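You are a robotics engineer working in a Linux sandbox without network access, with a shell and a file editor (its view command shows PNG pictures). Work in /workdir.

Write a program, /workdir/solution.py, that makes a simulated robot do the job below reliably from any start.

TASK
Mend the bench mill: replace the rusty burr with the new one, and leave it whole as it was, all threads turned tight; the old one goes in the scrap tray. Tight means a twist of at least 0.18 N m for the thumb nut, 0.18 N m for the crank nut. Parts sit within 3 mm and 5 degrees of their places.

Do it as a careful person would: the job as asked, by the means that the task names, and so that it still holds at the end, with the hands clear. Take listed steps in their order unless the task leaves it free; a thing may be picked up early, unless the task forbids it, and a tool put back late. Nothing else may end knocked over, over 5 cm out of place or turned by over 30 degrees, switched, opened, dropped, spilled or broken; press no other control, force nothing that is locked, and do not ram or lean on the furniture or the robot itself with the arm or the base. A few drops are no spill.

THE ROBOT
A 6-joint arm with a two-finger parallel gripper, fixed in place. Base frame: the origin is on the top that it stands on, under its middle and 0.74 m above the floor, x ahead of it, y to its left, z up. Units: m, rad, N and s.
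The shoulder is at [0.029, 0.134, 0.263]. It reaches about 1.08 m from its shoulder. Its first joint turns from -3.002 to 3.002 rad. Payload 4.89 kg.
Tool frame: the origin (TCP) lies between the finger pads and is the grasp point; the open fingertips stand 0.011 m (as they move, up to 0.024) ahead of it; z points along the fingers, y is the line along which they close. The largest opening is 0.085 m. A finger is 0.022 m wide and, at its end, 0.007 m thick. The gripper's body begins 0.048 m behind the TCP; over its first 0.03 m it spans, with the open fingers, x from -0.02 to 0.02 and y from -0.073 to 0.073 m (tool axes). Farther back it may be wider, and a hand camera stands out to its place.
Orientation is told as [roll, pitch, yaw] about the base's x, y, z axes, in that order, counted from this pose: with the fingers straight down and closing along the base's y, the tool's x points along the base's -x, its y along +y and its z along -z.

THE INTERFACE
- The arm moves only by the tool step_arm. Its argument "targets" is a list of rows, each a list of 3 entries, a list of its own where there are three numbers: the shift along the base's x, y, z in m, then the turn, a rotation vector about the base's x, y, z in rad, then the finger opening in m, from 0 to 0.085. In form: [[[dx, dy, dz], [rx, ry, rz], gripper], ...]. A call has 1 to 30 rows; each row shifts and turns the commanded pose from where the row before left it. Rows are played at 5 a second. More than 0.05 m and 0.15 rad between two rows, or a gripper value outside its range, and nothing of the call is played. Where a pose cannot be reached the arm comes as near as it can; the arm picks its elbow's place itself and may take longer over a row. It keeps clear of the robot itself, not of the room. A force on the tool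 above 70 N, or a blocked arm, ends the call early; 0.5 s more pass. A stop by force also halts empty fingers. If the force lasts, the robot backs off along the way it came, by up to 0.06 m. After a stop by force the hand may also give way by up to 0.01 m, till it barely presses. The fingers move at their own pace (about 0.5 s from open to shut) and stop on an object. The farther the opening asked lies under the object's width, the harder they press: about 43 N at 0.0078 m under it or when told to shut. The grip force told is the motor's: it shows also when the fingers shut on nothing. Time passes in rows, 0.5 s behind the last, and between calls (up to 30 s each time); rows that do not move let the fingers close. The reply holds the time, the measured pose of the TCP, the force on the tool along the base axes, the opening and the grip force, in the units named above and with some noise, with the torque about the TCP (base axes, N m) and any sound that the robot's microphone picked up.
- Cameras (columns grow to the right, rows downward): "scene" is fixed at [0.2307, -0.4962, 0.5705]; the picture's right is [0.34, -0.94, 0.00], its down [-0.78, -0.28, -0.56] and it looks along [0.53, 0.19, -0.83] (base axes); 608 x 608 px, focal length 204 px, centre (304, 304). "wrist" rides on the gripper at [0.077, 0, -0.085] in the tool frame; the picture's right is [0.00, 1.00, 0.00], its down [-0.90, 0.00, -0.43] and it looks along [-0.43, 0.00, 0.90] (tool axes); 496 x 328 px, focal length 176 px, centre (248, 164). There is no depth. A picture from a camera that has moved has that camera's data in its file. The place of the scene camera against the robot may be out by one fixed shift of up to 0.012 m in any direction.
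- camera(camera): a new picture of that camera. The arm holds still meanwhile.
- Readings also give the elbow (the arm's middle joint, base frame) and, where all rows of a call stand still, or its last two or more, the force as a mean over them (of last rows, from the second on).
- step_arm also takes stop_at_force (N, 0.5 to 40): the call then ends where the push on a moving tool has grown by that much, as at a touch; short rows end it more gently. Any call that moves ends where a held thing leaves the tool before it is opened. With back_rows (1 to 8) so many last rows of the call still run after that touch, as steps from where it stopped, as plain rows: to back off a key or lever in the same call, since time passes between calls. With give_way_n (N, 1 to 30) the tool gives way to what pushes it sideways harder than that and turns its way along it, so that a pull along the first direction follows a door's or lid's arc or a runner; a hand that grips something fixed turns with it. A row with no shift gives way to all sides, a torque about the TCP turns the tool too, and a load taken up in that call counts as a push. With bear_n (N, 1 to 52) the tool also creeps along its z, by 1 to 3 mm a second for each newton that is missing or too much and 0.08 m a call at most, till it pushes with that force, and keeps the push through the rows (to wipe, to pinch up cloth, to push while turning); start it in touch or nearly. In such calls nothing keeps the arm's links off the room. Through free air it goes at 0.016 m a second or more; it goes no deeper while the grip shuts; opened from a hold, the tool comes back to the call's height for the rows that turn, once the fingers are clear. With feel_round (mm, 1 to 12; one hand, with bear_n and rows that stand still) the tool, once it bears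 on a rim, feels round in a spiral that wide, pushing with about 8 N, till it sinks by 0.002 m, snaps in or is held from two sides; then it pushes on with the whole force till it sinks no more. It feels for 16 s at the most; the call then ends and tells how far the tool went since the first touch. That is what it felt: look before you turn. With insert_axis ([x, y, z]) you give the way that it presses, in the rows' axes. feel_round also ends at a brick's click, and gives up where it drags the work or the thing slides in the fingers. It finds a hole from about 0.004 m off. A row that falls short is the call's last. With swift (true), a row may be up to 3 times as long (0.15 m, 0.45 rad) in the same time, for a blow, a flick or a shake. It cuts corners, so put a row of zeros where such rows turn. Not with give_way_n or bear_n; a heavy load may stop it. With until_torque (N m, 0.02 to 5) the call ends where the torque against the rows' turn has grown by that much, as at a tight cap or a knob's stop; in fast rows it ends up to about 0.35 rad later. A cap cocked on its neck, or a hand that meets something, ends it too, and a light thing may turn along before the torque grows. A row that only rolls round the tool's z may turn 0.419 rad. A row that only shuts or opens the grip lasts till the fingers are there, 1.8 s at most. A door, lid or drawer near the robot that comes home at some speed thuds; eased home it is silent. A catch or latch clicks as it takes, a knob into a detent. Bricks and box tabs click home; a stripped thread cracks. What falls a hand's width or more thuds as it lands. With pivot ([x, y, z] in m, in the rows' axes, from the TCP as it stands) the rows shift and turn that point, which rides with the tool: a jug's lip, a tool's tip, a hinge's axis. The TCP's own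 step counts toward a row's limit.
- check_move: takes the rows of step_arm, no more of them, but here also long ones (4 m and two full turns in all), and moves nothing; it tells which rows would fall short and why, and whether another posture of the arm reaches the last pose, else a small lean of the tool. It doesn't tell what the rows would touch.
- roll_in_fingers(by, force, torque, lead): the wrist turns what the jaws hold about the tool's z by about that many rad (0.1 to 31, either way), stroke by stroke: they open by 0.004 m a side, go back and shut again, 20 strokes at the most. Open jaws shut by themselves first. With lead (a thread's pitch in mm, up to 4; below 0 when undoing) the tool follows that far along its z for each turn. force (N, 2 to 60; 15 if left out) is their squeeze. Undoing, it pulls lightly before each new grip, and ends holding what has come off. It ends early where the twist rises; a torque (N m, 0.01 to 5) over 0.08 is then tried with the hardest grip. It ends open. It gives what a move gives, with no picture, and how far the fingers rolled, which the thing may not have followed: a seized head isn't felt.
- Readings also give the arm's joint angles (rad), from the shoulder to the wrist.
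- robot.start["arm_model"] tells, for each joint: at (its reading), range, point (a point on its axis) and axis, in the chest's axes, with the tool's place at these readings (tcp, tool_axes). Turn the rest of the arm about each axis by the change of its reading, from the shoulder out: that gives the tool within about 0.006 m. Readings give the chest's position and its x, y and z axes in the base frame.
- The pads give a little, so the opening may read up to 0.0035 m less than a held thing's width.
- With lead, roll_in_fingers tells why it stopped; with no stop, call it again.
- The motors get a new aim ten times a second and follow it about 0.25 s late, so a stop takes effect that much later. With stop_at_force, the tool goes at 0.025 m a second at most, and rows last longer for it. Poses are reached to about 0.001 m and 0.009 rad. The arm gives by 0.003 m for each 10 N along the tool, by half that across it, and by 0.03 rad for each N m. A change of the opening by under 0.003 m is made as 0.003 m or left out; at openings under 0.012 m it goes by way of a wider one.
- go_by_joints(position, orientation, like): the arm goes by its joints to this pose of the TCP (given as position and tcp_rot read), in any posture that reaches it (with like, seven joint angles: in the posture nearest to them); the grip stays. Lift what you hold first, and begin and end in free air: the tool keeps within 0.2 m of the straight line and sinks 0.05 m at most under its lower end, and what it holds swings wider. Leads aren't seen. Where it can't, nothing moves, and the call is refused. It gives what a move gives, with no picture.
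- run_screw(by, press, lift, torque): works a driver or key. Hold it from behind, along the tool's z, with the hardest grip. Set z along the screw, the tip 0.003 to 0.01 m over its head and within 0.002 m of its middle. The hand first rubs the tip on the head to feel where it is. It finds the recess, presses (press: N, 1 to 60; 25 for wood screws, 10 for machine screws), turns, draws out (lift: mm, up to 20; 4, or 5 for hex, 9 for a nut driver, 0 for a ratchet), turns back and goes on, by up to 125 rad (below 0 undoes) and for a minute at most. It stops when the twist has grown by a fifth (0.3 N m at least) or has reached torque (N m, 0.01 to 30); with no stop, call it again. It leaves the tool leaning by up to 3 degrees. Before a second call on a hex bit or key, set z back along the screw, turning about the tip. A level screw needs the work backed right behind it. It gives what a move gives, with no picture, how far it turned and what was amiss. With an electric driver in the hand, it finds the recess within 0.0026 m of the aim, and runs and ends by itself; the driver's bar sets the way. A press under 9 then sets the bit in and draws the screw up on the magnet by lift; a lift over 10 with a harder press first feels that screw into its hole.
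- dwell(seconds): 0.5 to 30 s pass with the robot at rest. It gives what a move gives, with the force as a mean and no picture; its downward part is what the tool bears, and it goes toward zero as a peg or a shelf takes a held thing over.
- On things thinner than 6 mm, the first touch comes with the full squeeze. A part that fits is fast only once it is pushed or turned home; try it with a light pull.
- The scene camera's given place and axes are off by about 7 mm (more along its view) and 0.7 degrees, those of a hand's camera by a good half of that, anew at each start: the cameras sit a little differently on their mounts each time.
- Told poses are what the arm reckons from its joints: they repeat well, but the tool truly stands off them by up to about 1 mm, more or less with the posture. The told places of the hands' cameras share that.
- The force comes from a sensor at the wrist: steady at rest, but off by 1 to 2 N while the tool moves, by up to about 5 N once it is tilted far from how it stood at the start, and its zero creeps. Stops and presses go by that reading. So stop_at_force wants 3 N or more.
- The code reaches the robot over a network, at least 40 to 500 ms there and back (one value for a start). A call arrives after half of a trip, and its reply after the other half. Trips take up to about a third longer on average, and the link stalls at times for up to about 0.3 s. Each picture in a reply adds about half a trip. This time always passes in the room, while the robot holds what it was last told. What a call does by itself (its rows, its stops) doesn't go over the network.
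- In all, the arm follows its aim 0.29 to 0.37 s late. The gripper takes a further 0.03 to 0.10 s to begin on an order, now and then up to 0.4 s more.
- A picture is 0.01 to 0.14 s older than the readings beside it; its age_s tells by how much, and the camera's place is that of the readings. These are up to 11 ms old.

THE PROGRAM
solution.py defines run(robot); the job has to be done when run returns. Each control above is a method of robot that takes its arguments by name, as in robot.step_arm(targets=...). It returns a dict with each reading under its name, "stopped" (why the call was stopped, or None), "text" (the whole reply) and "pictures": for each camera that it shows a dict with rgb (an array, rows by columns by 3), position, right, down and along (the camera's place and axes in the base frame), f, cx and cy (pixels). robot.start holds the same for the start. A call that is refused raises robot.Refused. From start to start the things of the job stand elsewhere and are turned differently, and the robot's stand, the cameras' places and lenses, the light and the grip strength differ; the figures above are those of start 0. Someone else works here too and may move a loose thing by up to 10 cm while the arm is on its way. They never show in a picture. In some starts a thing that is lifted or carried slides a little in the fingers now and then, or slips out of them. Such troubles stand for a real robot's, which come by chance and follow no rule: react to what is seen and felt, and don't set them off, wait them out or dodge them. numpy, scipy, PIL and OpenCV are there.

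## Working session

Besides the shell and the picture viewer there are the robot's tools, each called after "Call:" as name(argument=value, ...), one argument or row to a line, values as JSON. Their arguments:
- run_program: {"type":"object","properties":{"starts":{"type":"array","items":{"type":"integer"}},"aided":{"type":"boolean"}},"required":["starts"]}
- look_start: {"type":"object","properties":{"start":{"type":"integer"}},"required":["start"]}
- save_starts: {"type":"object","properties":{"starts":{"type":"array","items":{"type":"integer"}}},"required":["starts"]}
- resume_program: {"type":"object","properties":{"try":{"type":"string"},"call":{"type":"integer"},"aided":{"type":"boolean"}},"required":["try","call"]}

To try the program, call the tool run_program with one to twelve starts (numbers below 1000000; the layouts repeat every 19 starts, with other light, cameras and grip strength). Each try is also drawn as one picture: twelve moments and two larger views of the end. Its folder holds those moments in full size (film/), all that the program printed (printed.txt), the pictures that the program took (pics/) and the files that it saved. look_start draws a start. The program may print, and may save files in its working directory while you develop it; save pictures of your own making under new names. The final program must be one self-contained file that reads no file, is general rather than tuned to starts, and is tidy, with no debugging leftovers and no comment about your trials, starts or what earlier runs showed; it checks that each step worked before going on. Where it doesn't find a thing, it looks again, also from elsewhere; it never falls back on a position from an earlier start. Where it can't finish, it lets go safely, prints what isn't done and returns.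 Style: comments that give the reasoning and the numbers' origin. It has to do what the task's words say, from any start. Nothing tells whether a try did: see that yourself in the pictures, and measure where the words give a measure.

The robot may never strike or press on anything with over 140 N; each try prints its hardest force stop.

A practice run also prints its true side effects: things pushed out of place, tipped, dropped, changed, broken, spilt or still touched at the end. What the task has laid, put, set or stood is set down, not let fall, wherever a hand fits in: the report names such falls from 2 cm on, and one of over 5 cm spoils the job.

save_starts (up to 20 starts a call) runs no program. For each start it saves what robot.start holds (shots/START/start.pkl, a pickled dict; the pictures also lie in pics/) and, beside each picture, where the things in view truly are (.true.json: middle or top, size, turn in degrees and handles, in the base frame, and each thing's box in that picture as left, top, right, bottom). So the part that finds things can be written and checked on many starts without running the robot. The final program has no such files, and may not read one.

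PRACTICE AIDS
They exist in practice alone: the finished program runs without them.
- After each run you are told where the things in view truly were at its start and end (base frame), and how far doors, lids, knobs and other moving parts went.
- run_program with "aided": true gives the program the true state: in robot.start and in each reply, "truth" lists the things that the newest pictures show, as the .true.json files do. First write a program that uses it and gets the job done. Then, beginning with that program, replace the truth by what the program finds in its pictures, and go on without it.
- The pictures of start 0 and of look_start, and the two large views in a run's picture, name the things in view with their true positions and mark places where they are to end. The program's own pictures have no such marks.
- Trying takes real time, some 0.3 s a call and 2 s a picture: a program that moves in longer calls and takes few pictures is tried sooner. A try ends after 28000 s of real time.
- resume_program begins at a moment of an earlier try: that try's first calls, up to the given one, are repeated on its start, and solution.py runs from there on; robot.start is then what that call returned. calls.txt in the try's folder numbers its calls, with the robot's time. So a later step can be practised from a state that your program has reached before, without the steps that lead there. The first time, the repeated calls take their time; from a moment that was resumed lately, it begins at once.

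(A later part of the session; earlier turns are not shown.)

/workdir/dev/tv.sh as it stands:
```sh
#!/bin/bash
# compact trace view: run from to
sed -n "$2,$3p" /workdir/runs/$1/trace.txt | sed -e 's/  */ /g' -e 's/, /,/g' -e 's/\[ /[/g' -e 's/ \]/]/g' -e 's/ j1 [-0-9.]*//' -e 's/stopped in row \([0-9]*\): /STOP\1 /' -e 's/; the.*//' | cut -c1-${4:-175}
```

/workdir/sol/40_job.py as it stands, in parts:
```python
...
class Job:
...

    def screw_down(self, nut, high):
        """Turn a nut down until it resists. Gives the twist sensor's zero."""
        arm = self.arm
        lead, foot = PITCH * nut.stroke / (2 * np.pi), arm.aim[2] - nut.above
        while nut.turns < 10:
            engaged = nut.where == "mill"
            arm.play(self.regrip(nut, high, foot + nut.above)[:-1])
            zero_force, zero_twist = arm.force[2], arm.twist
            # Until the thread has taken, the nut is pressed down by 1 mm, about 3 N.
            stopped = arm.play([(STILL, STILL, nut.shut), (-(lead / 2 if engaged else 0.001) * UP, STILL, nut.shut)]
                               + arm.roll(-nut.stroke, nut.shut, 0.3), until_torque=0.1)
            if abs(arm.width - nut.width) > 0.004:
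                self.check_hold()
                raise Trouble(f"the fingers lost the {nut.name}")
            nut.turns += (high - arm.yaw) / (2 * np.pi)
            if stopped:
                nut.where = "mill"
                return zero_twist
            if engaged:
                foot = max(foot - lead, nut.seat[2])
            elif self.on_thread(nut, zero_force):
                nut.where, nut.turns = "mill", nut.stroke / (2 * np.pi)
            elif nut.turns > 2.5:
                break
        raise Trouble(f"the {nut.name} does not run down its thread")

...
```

```bash
cd /workdir && dev/tv.sh 020_start53 454 522 130 | sed -e 's/<screw_on//' -e 's/until_torque//' -e 's/screw_down/sd/' | awk 'NR<18 || NR>44'; dev/tv.sh 020_start53 95 135 130 | sed -e 's/<take_off//' | awk 'NR>4 && NR<36'
```

```text
#364 857.3 feel_to<feel_to [386.7 -316.6 136.8] [0.004,0.0,1.175] F [1.0,-0.5,-2.3] Mz 0.02 w 0.0241 stop_at_force STOP7 the force
#365 858.7 feel_axis [385.8 -317. 136.8] [0.004,0.0,1.175] F [0.2,0.2,0.3] Mz 0.01 w 0.04 
#366 859.8 grasp<feel_axis [386.5 -317.5 137.1] [0.0,0.0,1.175] F [2.4,-0.4,0.6] Mz -0.02 w 0.0241 
#367 861.1 feel_axis [386.5 -317.5 137.] [0.0,0.0,1.175] F [-0.5,0.7,0.0] Mz 0.01 w 0.04 
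#368 862.9 feel_axis [386.4 -317.4 136.9] [0.0,0.0,-0.401] F [0.0,0.6,-0.3] Mz 0.0 w 0.04 
#369 864.6 grasp<feel_axis [386.7 -316.8 136.8] [0.004,-0.002,-0.403] F [3.6,1.9,-0.2] Mz -0.02 w 0.0241 
#370 866.0 feel_axis [385.5 -317. 137.] [0.004,-0.002,-0.403] F [0.5,0.4,-0.1] Mz 0.01 w 0.04 
#371 868.3 sd [385.6 -317.1 136.9] [0.002,-0.002,1.169] F [0.1,0.6,-0.1] Mz 0.0 w 0.0333 
#372 870.8 sd [385.8 -316.4 136.9] [0.004,-0.002,-0.395] F [-0.6,3.7,3.7] Mz 0.02 w 0.0241  
#373 871.8 on_thread<sd [385.8 -316.4 136.9] [0.004,-0.002,-0.395] F [-0.4,3.2,-4.7] Mz 0.03 w 0.0241 
#374 874.5 sd [386.3 -317.5 136.9] [0.002,-0.004,1.174] F [0.3,0.4,0.2] Mz 0.01 w 0.0333 
#375 877.0 sd [385.6 -316.1 136.6] [0.004,0.0,-0.403] F [-0.7,4.5,0.8] Mz 0.03 w 0.0241  
#376 879.8 sd [386.1 -317. 136.5] [0.002,0.0,1.171] F [-0.1,0.5,-0.3] Mz 0.0 w 0.0333 
#377 882.7 sd [385.9 -316.2 136.4] [0.005,0.0,-0.402] F [-1.2,4.0,0.6] Mz 0.0 w 0.0241  
#378 885.5 sd [386.3 -317.2 136.2] [0.003,0.0,1.173] F [-0.1,0.4,0.0] Mz 0.0 w 0.0333 
#379 888.4 sd [385.6 -316.3 136.1] [0.003,0.002,-0.401] F [-0.8,3.6,0.7] Mz 0.03 w 0.0241  
#380 890.7 sd [386.1 -317. 136.1] [0.004,0.0,1.169] F [0.2,0.3,0.1] Mz 0.0 w 0.0333 
#408 964.1 sd [386.2 -317.3 132.2] [0.0,0.0,1.171] F [0.3,0.6,0.0] Mz 0.0 w 0.0329 
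#409 967.0 sd [385.2 -314.8 132.] [0.005,0.004,-0.396] F [-2.4,7.3,1.1] Mz 0.03 w 0.0241  
#410 969.8 sd [385.8 -317.5 132.] [0.0,0.0,1.175] F [0.1,0.7,-0.2] Mz -0.01 w 0.0333 
#411 973.5 sd [384.8 -314.8 131.8] [0.005,0.003,-0.404] F [-3.7,9.8,2.1] Mz 0.06 w 0.0241  
#412 976.4 sd [385.7 -317.3 131.3] [0.0,0.0,1.175] F [0.4,0.9,-0.5] Mz 0.0 w 0.0329 
#413 979.0 sd [384.6 -314.8 131.1] [0.005,0.009,-0.4] F [-3.9,8.2,2.2] Mz 0.04 w 0.0241  
#414 981.8 sd [385.9 -317.4 131.] [-0.001,0.002,1.171] F [-0.2,0.9,0.2] Mz 0.0 w 0.0333 
#415 985.1 sd [384.5 -314.3 130.8] [0.003,0.009,-0.398] F [-7.0,8.0,2.7] Mz 0.04 w 0.0241  
#416 987.9 sd [385.7 -317.1 130.6] [-0.002,-0.002,1.171] F [0.2,0.3,-0.4] Mz 0.01 w 0.0329 
#417 991.6 sd [384.5 -314.2 130.3] [0.005,0.005,-0.398] F [-4.2,9.8,2.3] Mz 0.05 w 0.0241  
#418 994.3 sd [385.7 -317. 130.8] [0.0,0.0,1.174] F [0.1,0.7,-0.2] Mz 0.0 w 0.0333 
#419 997.9 sd [384.2 -314.4 130.6] [0.005,0.003,-0.351] F [-0.1,1.5,0.0] Mz -0.1 w 0.0241  STOP8 the 
#420 998.9 tighten [384.2 -314.3 130.6] [0.003,0.004,-0.389] F [0.7,0.8,-0.1] Mz 0.16 w 0.0241 
#421 999.8 tighten [384.3 -314.2 130.6] [0.003,0.004,-0.44] F [-0.2,0.8,0.5] Mz 0.15 w 0.0241 
#422 1002.3 tighten [384.4 -314.3 130.5] [0.004,0.003,1.171] F [0.2,0.6,-0.5] Mz 0.01 w 0.0333 
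#423 1003.5 grasp<tighten [385.9 -314.5 130.7] [0.0,0.003,1.171] F [5.2,-0.7,0.0] Mz 0.03 w 0.0241 
#424 1004.4 tighten [385.9 -314.4 130.7] [-0.003,0.0,1.133] F [7.2,0.1,-0.8] Mz 0.17 w 0.0241 
#425 1005.3 tighten [385.9 -314.4 130.7] [-0.002,0.003,1.082] F [7.6,-0.8,-0.6] Mz 0.24 w 0.0241 
#426 1006.3 tighten [385.9 -314.4 130.7] [-0.002,0.0,1.035] F [7.0,-0.9,-0.6] Mz 0.28 w 0.0241 
#427 1007.2 tighten [385.9 -314.4 130.6] [-0.002,0.003,0.991] F [7.4,-0.9,-0.6] Mz 0.26 w 0.0241 
#428 1008.1 tighten [385.9 -314.4 130.6] [-0.002,0.0,0.935] F [7.4,-0.6,-0.3] Mz 0.39 w 0.0241 
#429 1009.0 tighten [385.9 -314.4 130.6] [-0.002,0.002,0.93] F [8.1,-1.0,-0.5] Mz 0.24 w 0.0241 
#430 1010.0 tighten [385.9 -314.5 130.6] [0.002,0.002,0.89] F [7.1,-1.0,-0.2] Mz 0.39 w 0.0241 
#431 1010.9 tighten [385.9 -314.5 130.6] [0.004,0.001,0.887] F [7.7,-2.2,-0.2] Mz 0.32 w 0.0241 
#432 1012.5 release [385.9 -314.5 130.6] [0.004,0.001,0.887] F [0.0,0.4,-0.1] Mz 0.0 w 0.04 
#69 169.3 go<reach_in [388.6 -318.2 250.] [0.003,-0.004,1.176] F [0.4,0.4,0.0] Mz 0.01 w 0.0407 
#70 170.4 go<go_height [388.3 -317.9 170.8] [0.005,-0.004,1.175] F [0.1,0.1,0.6] Mz 0.02 w 0.0403 
#71 174.0 feel_to<feel_to [388.7 -318.3 130.9] [0.004,-0.004,1.175] F [0.3,0.2,0.2] Mz 0.0 w 0.0403 stop_at_force 
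#72 175.1 feel_axis [388.7 -318.3 131.1] [0.004,-0.004,1.175] F [0.1,0.3,0.2] Mz 0.0 w 0.0403 
#73 176.2 grasp<feel_axis [388. -317.7 130.9] [0.007,-0.003,1.175] F [-2.9,1.6,1.2] Mz 0.01 w 0.0259 
#74 177.6 feel_axis [387.9 -317.6 130.8] [0.0,0.003,1.174] F [0.2,-0.1,0.4] Mz 0.01 w 0.0396 
#75 179.3 feel_axis [387.9 -317.6 130.7] [0.0,0.003,-0.398] F [0.2,0.0,0.1] Mz 0.0 w 0.0396 
#76 180.4 grasp<feel_axis [387.9 -317.8 130.8] [0.0,0.003,-0.398] F [-0.5,-0.9,0.1] Mz -0.03 w 0.0259 
#77 181.9 feel_axis [387.8 -317.8 130.7] [0.002,-0.002,-0.398] F [0.0,-0.2,0.2] Mz 0.0 w 0.0396 
#78 185.3 unscrew [387.8 -317.7 131.] [0.002,-0.002,1.169] F [0.0,-0.2,-0.2] Mz 0.0 w 0.0259 
#79 186.2 on_thread<unscrew [387.8 -317.7 131.] [0.002,-0.002,1.169] F [0.8,-1.5,-9.3] Mz 0.04 w 0.0259 
#80 191.0 unscrew [387.8 -317.6 131.3] [0.0,-0.002,1.171] F [-0.1,0.3,0.2] Mz -0.01 w 0.0259 
#81 191.9 on_thread<unscrew [387.8 -317.6 131.3] [0.0,-0.002,1.171] F [0.9,-1.3,-9.0] Mz 0.02 w 0.0259 
#82 196.7 unscrew [387.6 -317.6 131.7] [-0.002,-0.002,1.173] F [0.3,0.0,0.4] Mz 0.0 w 0.0259 
#83 197.6 on_thread<unscrew [387.6 -317.6 131.7] [-0.002,-0.002,1.173] F [0.9,-1.3,-8.6] Mz 0.03 w 0.0259 
#84 202.3 unscrew [387.6 -317.6 132.] [-0.002,-0.002,1.173] F [0.2,0.1,0.2] Mz -0.01 w 0.0259 
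#85 203.2 on_thread<unscrew [387.6 -317.6 132.] [-0.002,-0.002,1.173] F [1.0,-1.2,-8.7] Mz 0.02 w 0.0259 
#86 208.4 unscrew [387.7 -317.5 132.2] [0.0,0.0,1.177] F [0.2,-0.2,0.1] Mz -0.01 w 0.0259 
#87 209.3 on_thread<unscrew [387.7 -317.5 132.2] [0.0,0.002,1.177] F [0.7,-1.4,-9.2] Mz 0.01 w 0.0259 
#88 214.1 unscrew [387.6 -317.5 132.5] [0.002,0.0,1.171] F [1.0,-0.3,-0.1] Mz 0.0 w 0.0259 
#89 215.0 on_thread<unscrew [387.6 -317.5 132.5] [0.002,0.0,1.171] F [1.1,-1.4,-9.1] Mz 0.0 w 0.0259 
#90 220.2 unscrew [387.9 -317. 132.6] [0.003,-0.007,1.171] F [2.3,5.2,0.7] Mz 0.0 w 0.0259 
#91 221.1 on_thread<unscrew [387.9 -317. 132.6] [0.003,-0.009,1.171] F [4.0,2.9,-7.9] Mz 0.01 w 0.0259 
#92 225.8 unscrew [387.7 -317.3 133.] [0.005,-0.002,1.176] F [-1.1,3.4,0.7] Mz -0.03 w 0.0259 
#93 226.8 on_thread<unscrew [387.7 -317.3 133.] [0.005,-0.002,1.175] F [-0.8,2.5,-8.4] Mz 0.02 w 0.0259 
#94 231.5 unscrew [387.7 -316.9 133.3] [0.002,-0.007,1.171] F [2.2,4.5,0.8] Mz -0.03 w 0.0259 
#95 232.4 on_thread<unscrew [387.7 -316.9 133.4] [0.001,-0.007,1.173] F [4.0,2.0,-7.6] Mz -0.02 w 0.0259 
#96 237.2 unscrew [388. -316.9 133.7] [0.005,-0.005,1.176] F [-1.4,4.3,0.8] Mz -0.02 w 0.0259 
#97 238.1 on_thread<unscrew [388. -316.9 133.7] [0.005,-0.005,1.173] F [-0.7,3.1,-7.9] Mz 0.04 w 0.0259 
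#98 242.7 unscrew [388.1 -316.7 134.1] [0.004,-0.009,1.173] F [1.4,5.0,0.5] Mz -0.03 w 0.0259 
#99 243.6 on_thread<unscrew [388. -316.7 134.1] [0.004,-0.01,1.173] F [3.5,2.3,-7.7] Mz -0.02 w 0.0259 
```

```bash
cd /workdir && cat sol/[0-3]*.py > solution.py; cat >> solution.py <<'E'
def run(robot):
    S=lambda sh,t,g,**k: robot.step_arm(targets=[[list(sh),[0,0,t],g]],**k)
    def P(tag,r): print(tag,np.round(np.array(r['position'])*1e3,1),r['tcp_rot'][2],r['contact_force'],r['moment'][2],r['width'],r['stopped'] or '')
    P('start',robot.start); Z=(0,0,0)
    P('open',S(Z,0,.033)); P('down',S((0,0,-.002),0,.033)); P('wider',S(Z,0,.037)); P('back',S(Z,0,.033))
    for k in range(2): P('over',S(Z,-.08,.033))
    P('ret',S(Z,.16,.033))
    for k in range(6): P('turn back',S(Z,.262,.033))
    for k in range(2): P('over',S(Z,.08,.033))
    P('ret',S(Z,-.16,.033)); P('shut',S(Z,0,.015))
    for k in range(6): P('turn',S(Z,-.262,.015))
E
```

```text
(no output)
```

Call:
resume_program(
  try="020_start53",
  call=403,
  aided=true,
)

```text
start 53: the program ran to its end; ended at 974 s after 23 calls; force stops 0; side effects: burr nut1 is still touched; picture: runs/021_start53/film.png
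truly, at the start (base frame, m): bench mill middle [0.321, -0.345, 0.089], turned 22.0 degrees; grinding cone middle [0.321, -0.345, 0.086], turned 22.0 degrees; burr middle [0.102, -0.339, 0.011], turned 72.0 degrees; copper hopper middle [0.321, -0.345, 0.123], turned 22.0 degrees; mill crank middle [0.305, -0.306, 0.173], turned 112.0 degrees; thumb nut middle [0.255, -0.373, 0.112], turned 22.0 degrees; thumb nut middle [0.388, -0.318, 0.112], turned 22.0 degrees; crank nut middle [0.321, -0.345, 0.174], turned 22.0 degrees; rusty burr middle [0.321, -0.345, 0.087], turned 22.0 degrees; burr scrap top [0.602, -0.33, 0.004], turned 0.0 degrees
truly, at the end (base frame, m): bench mill middle [0.32, -0.343, 0.089], turned 22.0 degrees; grinding cone middle [0.32, -0.343, 0.086], turned 22.0 degrees; burr middle [0.32, -0.343, 0.087], turned -73.0 degrees; copper hopper middle [0.32, -0.343, 0.123], turned 22.0 degrees; mill crank middle [0.249, -0.198, 0.019], turned 141.0 degrees; thumb nut middle [0.253, -0.37, 0.112], turned 10.0 degrees; thumb nut middle [0.387, -0.316, 0.114], turned 135.0 degrees; crank nut middle [0.402, -0.465, 0.008], turned -142.0 degrees; rusty burr middle [0.601, -0.328, 0.015], turned 50.0 degrees; burr scrap top [0.602, -0.33, 0.004], turned 0.0 degrees; scrap tray middle [0.602, -0.33, 0.013], turned 0.0 degrees; white grounds cup middle [0.487, -0.545, 0.019], turned -14.0 degrees; leaflet middle [0.497, -0.052, 0.133], turned -7.0 degrees
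start [ 385.8 -315.9  132.8] -0.398 [-1.0, 3.9, 0.7] 0.04 0.0241 
open [ 386.1 -316.6  132.8] -0.398 [0.5, 0.5, -0.3] 0.01 0.0333 
down [ 386.3 -316.9  130.6] -0.398 [0.1, 0.3, 0.2] 0.0 0.0333 
wider [ 386.3 -316.9  130.6] -0.398 [0.1, 0.5, 0.0] 0.0 0.0374 
back [ 386.3 -316.9  130.5] -0.398 [0.2, 0.3, -0.1] -0.01 0.0333 
over [ 386.3 -316.8  130.5] -0.478 [0.5, 0.5, -0.4] 0.01 0.0333 
over [ 386.3 -316.8  130.4] -0.56 [0.8, 0.7, 0.4] 0.0 0.0333 
ret [ 386.3 -316.8  130.4] -0.401 [-0.1, 0.2, -0.5] 0.01 0.0333 
turn back [ 386.4 -316.8  130.3] -0.136 [0.4, 0.4, -0.1] 0.01 0.0333 
turn back [ 386.4 -316.8  130.2] 0.125 [0.2, 0.6, 0.0] 0.01 0.0333 
turn back [ 386.4 -316.7  130.2] 0.386 [0.2, 0.3, -0.3] 0.01 0.0333 
turn back [ 386.4 -316.7  130.1] 0.649 [0.2, 0.6, 0.0] 0.01 0.0333 
turn back [ 386.4 -316.6  130.1] 0.911 [0.5, 0.8, 0.1] 0.01 0.0333 
turn back [ 386.4 -316.6  130.1] 1.171 [0.3, 0.6, 0.5] 0.0 0.0333 
over [ 385.6 -316.9  131.1] 1.251 [0.5, 0.7, -0.5] 0.01 0.0333 
over [ 385.6 -316.7  130.4] 1.337 [0.3, 0.8, 0.0] 0.01 0.0333 
ret [ 385.6 -316.7  130.3] 1.171 [0.8, 0.6, -0.2] 0.0 0.0333 
shut [ 386.1 -316.8  130.5] 1.171 [0.3, 0.8, 0.1] 0.01 0.0241 
turn [ 385.8 -316.7  130.4] 0.911 [-0.5, 1.1, 0.0] 0.03 0.0241 
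turn [ 385.6 -316.5  130.4] 0.65 [-0.9, 1.3, -0.2] 0.04 0.0241 
turn [ 385.5 -316.3  130.3] 0.391 [-1.7, 4.5, 0.9] 0.04 0.0241 
turn [ 385.3 -316.1  130.3] 0.127 [-1.7, 4.8, 0.9] 0.04 0.0241 
turn [ 385.3 -315.8  130.3] -0.136 [-1.5, 4.2, 1.0] 0.04 0.0241 
turn [ 385.5 -315.6  129.9] -0.394 [-1.1, 4.6, 0.3] 0.04 0.0241
```

```bash
cd /workdir; cat dev/build.sh; wc -l sol/*; cat sol/10_head.py sol/20_vision.py
```

```text
#!/bin/bash
cd /workdir; cat sol/[0-8]*.py > solution.py; [ "$1" = final ] || cat dev/trace.py >> solution.py; python3 -m py_compile solution.py && wc -l solution.py
   46 sol/10_head.py
  203 sol/20_vision.py
  134 sol/25_models.py
  111 sol/30_arm.py
  668 sol/40_job.py
 1162 total
"""Mend the bench mill: take it apart, swap the burr, and build it up again.

Lengths are in m, angles in rad, forces in N. A pose on the table is (x, y, yaw).
The mill's own axes are u along its length and v along the crank.
"""
import cv2
import numpy as np
from scipy import ndimage
from scipy.spatial.transform import Rotation

UP = np.array([0.0, 0.0, 1.0])
STILL = np.zeros(3)


class Trouble(Exception):
    """A step did not work out."""


def heading(angle):
    return np.array([np.cos(angle), np.sin(angle)])


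def wrap(angle, period=2 * np.pi):
    return (angle + period / 2) % period - period / 2


def placed(points, pose):
    """Points of a thing's own frame, with the thing at this pose."""
    points = np.array(points, float)
    c, s = heading(pose[2])
    points[..., :2] = points[..., :2] @ [[c, s], [-s, c]] + pose[:2]
    return points


def ramp(value, low, high):
    return np.clip((value - low) / (high - low), 0, 1).astype(np.float32)


def circle(radius, z, u=0.0, v=0.0, count=16):
    angle = np.arange(count) * 2 * np.pi / count
    return np.column_stack([u + radius * np.cos(angle), v + radius * np.sin(angle), np.full(count, z)])


def lattice(xs, ys, zs):
    return np.stack(np.meshgrid(xs, ys, zs, indexing="ij"), -1).reshape(-1, 3).astype(float)


# ---------------------------------------------------------------- pictures

class View:
    """A picture, its camera, and maps of what its colours mean."""

    def __init__(self, picture, origin, axes, mount, covers):
        self.origin, self.axes = origin, axes
        self.focal = picture["f"]
        self.middle = np.array([picture["cx"], picture["cy"]]) - 0.5
        self.mount = mount      # the error of the camera's seat (shift, turn), shared by all views
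        self.image = cv2.GaussianBlur(np.asarray(picture["rgb"], np.float32), (0, 0), 0.7)
        self.hidden = np.zeros(self.image.shape[:2], np.uint8)
        for body in covers:
            paint(self.hidden, self.project(body), 4)
        self.maps = colour_maps(self.image, self.hidden == 0)

    def camera(self, mount=None):
        mount = self.mount if mount is None else mount
        return self.origin + self.axes @ mount[:3], self.axes @ Rotation.from_rotvec(mount[3:]).as_matrix()

    def project(self, points, mount=None):
        origin, axes = self.camera(mount)
        local = (points - origin) @ axes
        return self.middle + self.focal * local[..., :2] / np.maximum(local[..., 2:], 1e-3)

    def sample(self, layer, pixels, outside=0.0):
        pixels = np.clip(pixels, -9, 9999).astype(np.float32)
        return cv2.remap(layer, pixels[..., 0], pixels[..., 1], cv2.INTER_LINEAR, borderValue=outside)

    def plan(self, name, xs, ys, z):
        """A colour map as seen from straight above, true for things at height z."""
        points = lattice(xs, ys, [z]).reshape(len(xs), len(ys), 3)
        return self.sample(self.maps[name], self.project(points))


def paint(mask, pixels, margin):
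    hull = cv2.convexHull(np.clip(pixels, -3000, 3000).round().astype(np.int32))
    cv2.fillConvexPoly(mask, hull, 1)
    cv2.polylines(mask, [hull], True, 1, 2 * margin)


def colour_maps(image, clear):
    """Colours are taken as log ratios against the green table top, the largest thing in view.

    That cancels exposure and colour cast. The limits lie midway between the materials.
    """
    logs = np.log(image + 4)
    red, green, blue = np.moveaxis(logs, -1, 0)
    likely = clear & (green > red - 0.07) & (green > blue + 0.08) & (green > np.log(80))
    if likely.sum() > 200:
        logs = logs - np.median(logs[likely], axis=0)
    red, green, blue = np.moveaxis(logs, -1, 0)
    light, warm, yellow = logs.mean(-1), red - green, green - blue
    greenness = 0.35 * yellow - 0.65 * warm
    # The top has soft shadows but no sharp edges, so edges fence it off from pale things.
    slope = np.hypot(*np.gradient(cv2.GaussianBlur(light, (0, 0), 0.8)))
    top = clear & (greenness > -0.052) & (yellow > -0.13) & (yellow < 0.22) & (light > -1.3)
    labels, count = ndimage.label(ndimage.binary_opening(top & (slope < 0.045)))
    sizes = np.bincount(labels.ravel(), minlength=2)[1:]
    table = ndimage.binary_dilation(labels == 1 + sizes.argmax(), mask=top).astype(np.float32)
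    # Bare steel is grey against the table right beside it, which is greener in the shade.
    nearby = cv2.GaussianBlur(greenness * table, (0, 0), 10) / (cv2.GaussianBlur(table, (0, 0), 10) + 1e-3)
    grey = ramp(nearby - greenness, 0.015, 0.055)
    plain = (1 - table) * ramp(-abs(warm - 0.06), -0.2, -0.14) * ramp(-abs(yellow + 0.1), -0.25, -0.15)
    maps = {
        "table": table,
        "thing": 1 - table,
        "grey": grey,
        "green": 1 - grey,
        "pale": plain * ramp(light, -0.6, -0.25),
        "dark": plain * ramp(-light, 0.05, 0.35),
        "blue": ramp(-yellow, 0.15, 0.28) * ramp(-warm, -0.04, 0.04),
        "copper": ramp(warm, 0.08, 0.18) * ramp(yellow, -0.03, 0.1),
        "red": ramp(warm, 0.3, 0.45) * ramp(-yellow, -0.22, -0.1),
        "brass": ramp(yellow, 0.15, 0.3) * ramp(-warm, -0.6, -0.45),
    }
    return {name: layer * clear for name, layer in maps.items()}


# ---------------------------------------------------------------- finding and measuring

def search(view, marks, centre, reach, yaws, step, count=3):
    """The poses near a place where the picture best shows a thing's coloured marks.

    Each group of marks scores the share that has its colour; all groups have to fit.
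    """
    pad = int(max(np.hypot(*points[:, :2].T).max() for _, points in marks) / step) + 2
    size = 2 * int(reach / step) + 1
    ticks = (np.arange(size + 2 * pad) - size // 2 - pad) * step
    layers = [view.plan(name, centre[0] + ticks, centre[1] + ticks, points[0, 2]) for name, points in marks]
    best, best_yaw = np.zeros((size, size), np.float32), np.zeros((size, size))
    for yaw in yaws:
        score = np.ones_like(best)
        for layer, (_, points) in zip(layers, marks):
            cells = np.round(placed(points, (0, 0, yaw))[:, :2] / step).astype(int) + pad
            score *= sum(layer[i:i + size, j:j + size] for i, j in cells) / len(cells)
        best_yaw[score > best] = yaw
        best = np.maximum(best, score)
    found, apart = [], int(0.02 / step)
    smooth = cv2.GaussianBlur(best, (0, 0), 1)
    for _ in range(count):
        i, j = np.unravel_index(smooth.argmax(), smooth.shape)
        pose = np.array([centre[0] + ticks[i + pad], centre[1] + ticks[j + pad], best_yaw[i, j]])
        found.append((best[i, j] ** (1 / len(marks)), pose))
        smooth[max(i - apart, 0):i + apart + 1, max(j - apart, 0):j + apart + 1] = -1
    return found


class Solid:
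    """An upright prism. Its `edge` to measure is its "outline", its "top" rim, or None."""

    def __init__(self, rim, normals, bottom, edge):
        self.rim, self.normals, self.edge = rim, normals, edge
        self.foot = rim * [1, 1, 0] + bottom * UP


def disc(radius, bottom, top, edge=None, u=0.0, v=0.0):
    count = max(24, int(radius * 2000))
    return Solid(circle(radius, top, u, v, count), circle(1, 0, count=count), bottom, edge)


def block(half_u, half_v, bottom, top, edge=None, v=0.0):
    rim, normals = [], []
    for normal in ([1, 0, 0], [-1, 0, 0], [0, 1, 0], [0, -1, 0]):
        along = np.abs(normal)[[1, 0, 2]] * [half_u, half_v, 0]
        for share in np.linspace(-0.98, 0.98, int(along.sum() / 0.002)):
            rim.append(np.multiply(normal, [half_u, half_v, 0]) + share * along + [0, v, top])
            normals.append(normal)
    return Solid(np.array(rim), np.array(normals, float), bottom, edge)


def visible_edges(view, solids, pose):
    """Edge points of a model (solids listed from the top down) that this view shows."""
    covered = view.hidden.copy()
    eye = view.camera()[0]
    for index, solid in enumerate(solids):
        rim, foot = placed(solid.rim, pose), placed(solid.foot, pose)
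        if solid.edge:
            normals = placed(solid.normals, (0, 0, pose[2]))
            facing = (np.sum((eye - rim) * normals, 1) > 0) & (solid.edge == "outline")
            points = np.where(facing[:, None], foot, rim)
            pixels = view.project(points)
            shown = view.sample(covered.astype(np.float32), pixels[None], 1.0)[0] == 0
            shown &= np.all((pixels > 5) & (pixels < 2 * view.middle - 5), axis=1)
            along = view.project(points + 1e-4 * np.cross(UP, normals)) - pixels
            across = along[:, ::-1] * [1, -1] / np.linalg.norm(along, axis=1, keepdims=True)
            across *= np.sign(np.sum(across * (view.project(points + 1e-4 * normals) - pixels), 1))[:, None]
            if shown.any():
                yield index, np.where(facing[:, None], solid.foot, solid.rim)[shown], pixels[shown], across[shown]
        if solid.edge != "hole":
            paint(covered, view.project(np.vstack([rim, foot])), 2)


def nearest_edges(view, pixels, across, reach):
    """Where, within `reach` px across the model's edge, the colour changes most, and how much."""
    steps = np.arange(-reach - 1, reach + 1.01, 0.5)
    profile = view.sample(view.image, pixels[:, None] + steps[:, None] * across[:, None])
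    change = np.linalg.norm(profile[:, 2:] - profile[:, :-2], axis=2)
    steps = steps[2:-2]
    before, here, after = change[:, :-2], change[:, 1:-1], change[:, 2:]
    peaks = here * (here >= before) * (here >= after)
    pick = np.arange(len(pixels)), np.argmax(np.sqrt(peaks) * np.exp(-0.5 * (steps / reach) ** 2), axis=1)
    bend = np.minimum(before[pick] - 2 * here[pick] + after[pick], -1e-6)
    offset = steps[pick[1]] + np.clip(0.25 * (before[pick] - after[pick]) / bend, -0.25, 0.25)
    return pixels + offset[:, None] * across, ramp(peaks[pick], 4, 20)


def fit(views, solids, pose, reaches=(5, 3, 2, 1.5), calibrate=False):
    """Lay a model's edges on the pictures' edges. Gives the pose and the share that agrees.

    Blur moves an edge toward its dark or light side, so each solid may swell by a part of a pixel.
    With `calibrate`, views from all round also give the error of the camera's seat.
    """
    mount = views[0].mount
    state = np.concatenate([pose, mount, np.zeros(len(solids))])
    # How far each unknown may be off beforehand; the seat's figures are those stated for the camera.
    seat = [0.004] * 3 + [0.007] * 3 if calibrate else [1e-7] * 6
    spread = np.array([0.05, 0.05, 0.3] + seat + [0.3] * len(solids))
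    prior = state.copy()
    for reach in reaches:
        matches = [(view, index, points, across, *nearest_edges(view, pixels, across, reach))
                   for view in views for index, points, pixels, across in visible_edges(view, solids, state[:3])]
        if sum(len(match[2]) for match in matches) < 12:
            return np.array(pose), 0.0
        strength = np.concatenate([match[5] for match in matches])

        def misses(x):
            return np.concatenate([np.sum((view.project(placed(points, x), x[3:9]) - seen) * across, 1) + x[9 + index]
                                   for view, index, points, across, seen, _ in matches])

        miss = misses(state)
        slopes = np.column_stack([(misses(state + nudge) - miss) * 1e3 for nudge in np.diag(spread * 1e-3)])
        change = np.zeros(len(state))
        for scale in np.geomspace(reach, reach / 4, 5):
            weight = strength / (1 + ((miss + slopes @ change) / scale) ** 2) ** 2
            change = -np.linalg.solve(slopes.T * weight @ slopes + np.eye(len(state)),
                                      slopes.T * weight @ miss + (state - prior) / spread)
        state += change * spread
        if calibrate:
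            mount[:] = state[3:9]
    return state[:3], float(np.mean((abs(misses(state)) < 0.8) & (strength > 0.1)))
```

```bash
cd /workdir; cat sol/25_models.py sol/30_arm.py
```

```text
# ---------------------------------------------------------------- the things
# Sizes are those of the mill's parts, as measured with the calibrated hand camera.

WIDE = 0.085            # the largest opening
STUD = 0.072            # the two studs stand this far along u from the spindle
KNOB = 0.085            # and the crank's knob this far along v

BODY = [block(0.0897, 0.0537, 0.068, 0.076, "top"), block(0.1037, 0.0655, 0.0, 0.01, "outline")]
POSTS = [disc(0.006, 0.076, 0.178)] + [disc(0.006, 0.076, 0.116, u=u) for u in (-STUD, STUD)]

# Each part stands on z = 0 with its axis at u = v = 0.
THUMB_NUT = [disc(0.003, 0.016, 0.016, "hole"), disc(0.0127, 0.008, 0.016, "outline")]
CRANK_NUT = [disc(0.004, 0.016, 0.016, "hole"), disc(0.0127, 0.008, 0.016, "outline")]
CRANK = [disc(0.012, 0.008, 0.037, v=KNOB), disc(0.004, 0.012, 0.012, "hole"), disc(0.011, 0.0, 0.012, "outline"),
         block(0.007, 0.042, 0.004, 0.008, "outline", v=0.045)]
HOPPER = [disc(0.01, 0.036, 0.05), block(0.034, 0.004, 0.036, 0.042), disc(0.0345, 0.042, 0.042, "hole"),
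          disc(0.0383, 0.03, 0.042), block(0.088, 0.0298, 0.0, 0.006, "outline")]
BURR = [disc(0.02, 0.022, 0.022, "hole"), disc(0.0249, 0.0, 0.022, "top")]

# Marks are (colour, points); a search looks for all of them together.
DECK_MARKS = [("pale", lattice(np.linspace(-0.08, 0.08, 5), [-0.046, 0.046], [0.076]))]
BARE_MARKS = [("table", np.vstack([lattice([-0.13, 0.13], [-0.04, 0, 0.04], [0]),
                                   lattice([-0.07, 0, 0.07], [-0.09, 0.09], [0])]))]
HOPPER_MARKS = [("copper", circle(0.03, 0.04)), ("dark", lattice([-0.08, -0.05, 0.05, 0.08], [-0.02, 0.02], [0.006]))]
CRANK_MARKS = [("blue", lattice([0], np.arange(0.025, 0.07, 0.005), [0.008])),
               ("copper", circle(0.004, 0.032, v=KNOB, count=4))]
BURR_MARKS = [("grey", circle(0.0222, 0.022, count=24)), ("green", circle(0.011, 0.022, count=8)),
              ("green", circle(0.033, 0.022)), ("table", circle(0.045, 0.01))]
RUST_MARKS = [("copper", circle(0.0222, 0.022, count=24)), ("table", circle(0.045, 0.01))]
TRAY_MARKS = [("red", lattice(np.linspace(-0.062, 0.062, 6), np.linspace(-0.047, 0.047, 5), [0.018]))]
TRAY_FLOOR = lattice(np.linspace(-0.05, 0.05, 35), np.linspace(-0.035, 0.035, 25), [0.012])
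TRAY_YAWS = np.radians(np.arange(0, 180, 10))


def nut_marks(colour):
    return [(colour, circle(0.008, 0.014, count=8)), ("table", circle(0.03, 0.004))]


def shifted(solids, shift, edges=True):
    return [Solid(solid.rim + shift, solid.normals, solid.foot[0, 2] + shift[2], solid.edge if edges else None)
            for solid in solids]


class Part:
    """A part of the mill. It is on the "mill", in the "hand", on the "table", in the "tray" or "lost"."""

    def __init__(self, name, solids, marks, seat, width, above, facing=None, lean=0.0, stroke=None, start=None):
        self.name, self.solids, self.marks = name, solids, marks
        self.seat = np.array(seat, float)       # its foot's place in the mill's frame
        self.width = width                      # across the jaws
        self.open = min(width + 0.015, WIDE)
        self.shut = width - 0.01                # well under its width, for the full squeeze
        self.above = above                      # the TCP's height over its foot when gripped
        self.facing = facing                    # the tool's yaw against its own; None if it is round
        self.lean = lean
        self.stroke = stroke                    # a nut: how far the hand has room to turn it at a time
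        self.start = start                      # a nut: its foot's height where the thread begins
        self.where = "mill"
        self.pose = None                        # where it lies, or was last seen
        self.turn = 0.0                         # the tool's yaw against its own in the present grip
        self.turns = 0.0                        # a nut: how far it has been run down its thread
        self.mill = None                        # the mill's pose as measured from over the seat
        self.home = None                        # its pose in that frame, as the gripping hand saw it


def hand_shape(opening):
    """Convex pieces of the hand in the tool frame: two fingers, palm, side box, camera, wrist."""
    # The fingers swing forward as they shut.
    tip = np.interp(opening, [0.026, 0.05, 0.076, 0.085], [0.0237, 0.0208, 0.0142, 0.0107])
    half = opening / 2
    fingers = [np.vstack([lattice([-0.012, 0.012], [half, half + 0.009], [tip, tip - 0.02]),
                          lattice([-0.02, 0.02], [half - 0.004, half + 0.014, half + 0.032], [tip - 0.05]),
                          lattice([-0.02, 0.02], [0.01, 0.04, 0.07], [-0.08])]) * [1, side, 1] for side in (-1, 1)]
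    return fingers + [lattice([-0.02, 0.025], [-0.04, 0, 0.04], [-0.048, -0.08]),
                      lattice([-0.055, -0.035], [-0.025, 0, 0.025], [-0.083, -0.12]),
                      lattice([0.05, 0.075, 0.1], [-0.025, 0, 0.025], [-0.083, -0.115]),
                      np.vstack([circle(0.04 if z > -0.17 else 0.062, z) for z in np.arange(-0.09, -0.3, -0.03)])]


def attitude(yaw, lean):
    """The tool's turn from fingers-down: leaning its body toward `yaw`, the camera uppermost."""
    return Rotation.from_euler("xyz", [0, lean, yaw])


def from_tool(points, position, turn):
    return turn.apply(points * [-1, 1, -1]) + position


class Bench:
    """Where the table top is bare, and how high things on it may stand.

    Space through which any picture shows the top is empty; all else counts as filled.
    """
    CELL = 0.01

    def __init__(self, views, centre):
        ticks, levels = np.arange(-0.7, 0.7, self.CELL), np.arange(0, 0.3, 0.015)
        self.corner = centre + ticks[0]
        space = lattice(centre[0] + ticks, centre[1] + ticks, levels).reshape(len(ticks), -1, 3)
        empty = np.zeros(space.shape[:2], bool)
        for view in views:
            pixels = view.project(space)
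            empty |= view.sample(view.maps["table"], pixels) > 0.9
            empty |= (view.sample(view.maps["red"], pixels) > 0.9) & (space[..., 2] > 0.025)    # over the tray
        empty = empty.reshape(len(ticks), len(ticks), -1)
        self.places = space.reshape(len(ticks), len(ticks), -1, 3)[:, :, 0, :2]
        self.bare = empty[..., 0]
        self.inside = np.zeros(self.bare.shape, np.uint8)
        paint(self.inside, cv2.boxPoints(cv2.minAreaRect(cv2.findNonZero(self.bare.astype(np.uint8)))), 1)
        self.fixed = np.where(empty.any(2), levels[empty.argmax(2)], 0.3) * ndimage.binary_erosion(self.inside, iterations=2)

    def cells(self, points):
        index = np.round((points[..., :2] - self.corner) / self.CELL).astype(int)
        return tuple(np.moveaxis(np.clip(index, 0, len(self.bare) - 1), -1, 0))

    def footprint(self, solid, pose, margin):
        mask = np.zeros(self.bare.shape, np.uint8)
        paint(mask, ((placed(solid.rim, pose)[:, :2] - self.corner) / self.CELL)[:, ::-1], 0)
        return ndimage.distance_transform_edt(mask == 0) <= margin / self.CELL

    def forget(self, solid, pose):
        """Take a known thing, and the fringe that it hid, out of the fixed heights."""
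        self.fixed[self.footprint(solid, pose, 0.025)] = 0

    def heights(self, things, margin):
        """The fixed heights with these (solids, pose) added, all widened by a margin."""
        heights = self.fixed.copy()
        for solids, pose in things:
            for solid in solids:
                heights = np.maximum(heights, self.footprint(solid, pose, 0) * solid.rim[0, 2])
        radius = int(round(margin / self.CELL))
        return cv2.dilate(heights, cv2.getStructuringElement(cv2.MORPH_ELLIPSE, (2 * radius + 1,) * 2))


# ---------------------------------------------------------------- the arm

WRIST = 0.242           # from the TCP back to the wrist's cross joint, by the arm model


class Arm:
    """Rows shift the commanded pose, so that is tracked here; a stop sets it to the measured one."""

    def __init__(self, robot):
        self.robot, self.now = robot, robot.start
        self.grip = min(WIDE, self.now["width"])
        self.pivot = np.array(self.now["arm_model"]["point"][0][:2])
        # The camera is rigid on the hand. Placing it by the TCP's reading keeps sight and touch in one frame.
        picture = self.now["pictures"]["wrist"]
        axes = Rotation.from_matrix(np.array([picture["right"], picture["down"], picture["along"]]).T)
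        self.eye = self.rotation.inv().apply(picture["position"] - self.position), self.rotation.inv() * axes
        self.mount = np.zeros(6)
        self.resync()

    position = property(lambda self: np.array(self.now["position"], float))
    rotation = property(lambda self: Rotation.from_euler("xyz", self.now["tcp_rot"]))
    force = property(lambda self: np.array(self.now["contact_force"], float))
    twist = property(lambda self: self.now["moment"][2])
    width = property(lambda self: self.now["width"])

    def resync(self):
        self.aim, self.turn = self.position, self.rotation
        joints, (_, self.lean, yaw) = self.now["joint angles"], self.now["tcp_rot"]
        wound = joints[0] - joints[-1]      # tells how many times round the yaw is
        self.yaw = wound + wrap(yaw - wound)

    def swing(self, place, yaw=0.0, lean=0.0):
        """The first joint's angle for a tool pose; the wrist runs 0.134 to the left of that joint."""
        x, y = np.moveaxis(place[..., :2] + WRIST * np.sin(lean) * heading(yaw) - self.pivot, -1, 0)
        return np.arctan2(y, x) - np.arcsin(0.134 / np.maximum(np.hypot(x, y), 0.134))

    def wound(self, yaw, place, period=2 * np.pi):
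        """Of the yaws that serve alike, the one nearest the middle of the last joint's range."""
        middle = self.swing(place)
        return middle + wrap(yaw - middle, period)

    def play(self, rows, **options):
        """Play rows of (shift, turn, opening). True if a touch or the like ended them early."""
        steps = np.array([np.concatenate(row[:2]) for row in rows])
        # The robot rounds each row to 0.1 mm; rounding the running sum keeps that from adding up.
        steps = np.diff(np.cumsum(steps, 0).round(4), axis=0, prepend=0).round(4)
        targets = [[step[:3].tolist(), step[3:].tolist(), round(float(row[2]), 4)] for step, row in zip(steps, rows)]
        for first in range(0, len(targets), 30):
            batch = targets[first:first + 30]
            self.now = self.robot.step_arm(targets=batch, **options)
            self.grip = batch[-1][2]
            if self.now["stopped"] or "bear_n" in options:
                self.resync()
                return bool(self.now["stopped"])
            for shift, turn, _ in batch:
                self.aim, self.turn = self.aim + shift, Rotation.from_rotvec(turn) * self.turn
                self.yaw += turn[2]
        return False

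    def line(self, start, end, pace, spin=0.135):
        """Rows from one (position, yaw, lean) to another, within a row's limits of 0.05 m and 0.15 rad."""
        shift = end[0] - start[0]
        count = int(np.ceil(max(np.linalg.norm(shift) / pace, np.hypot(end[1] - start[1], end[2] - start[2]) / spin, 1)))
        turns = [attitude(*angles) for angles in np.linspace(start[1:], end[1:], count + 1)]
        return [(shift / count, (after * before.inv()).as_rotvec(), self.grip) for before, after in zip(turns, turns[1:])]

    def move(self, *stations, pace=0.045, **options):
        """Go through (position, yaw, lean) stations in straight lines."""
        here = (self.aim, self.yaw, self.lean)
        rows = []
        for station in stations:
            rows += self.line(here, station, pace)
            here = station
        # A stop leaves the commanded pose a little askew; the first row takes that out.
        askew = attitude(self.yaw, self.lean) * self.turn.inv()
        rows[0] = (rows[0][0], (Rotation.from_rotvec(rows[0][1]) * askew).as_rotvec(), self.grip)
        if askew.magnitude() > 0.012:
            rows[:1] = [(rows[0][0] / 2, rows[0][1] / 2, self.grip)] * 2
        if self.play(rows, **options):
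            return True
        self.yaw, self.lean = here[1:]
        return False

    def to_height(self, z, **options):
        return self.move((np.append(self.aim[:2], z), self.yaw, self.lean), **options)

    def feel_to(self, z, force=4):
        """Go up or down until something pushes back. True if it did."""
        return self.to_height(z, pace=0.003, stop_at_force=force)

    def roll(self, angle, grip, pace=0.4):
        """Rows that only roll the upright tool; such rows may turn 0.419 rad."""
        count = int(np.ceil(abs(angle) / pace))
        return [(STILL, UP * angle / count, grip) for _ in range(count)]

    def jaws(self, opening):
        self.play([(STILL, STILL, opening)])

    def reaches(self, position, yaw, lean):
        """Whether the arm gets there, by way of a point high above, without meeting itself."""
        above = np.append(position[:2], max(self.aim[2], position[2]))
        rows = self.line((self.aim, self.yaw, self.lean), (above, yaw, lean), 1.0, 1.0) + [(position - above, STILL, self.grip)]
        return "would fall short" not in self.robot.check_move(targets=[[a.tolist(), b.tolist(), c] for a, b, c in rows])

    def look(self):
        """A picture from the hand, with the hand itself masked out."""
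        hand = [from_tool(piece, self.position, self.rotation) for piece in hand_shape(self.width)[:3]]
        return View(self.robot.camera(camera="wrist")["pictures"]["wrist"], self.position + self.rotation.apply(self.eye[0]),
                    (self.rotation * self.eye[1]).as_matrix(), self.mount, hand)
```

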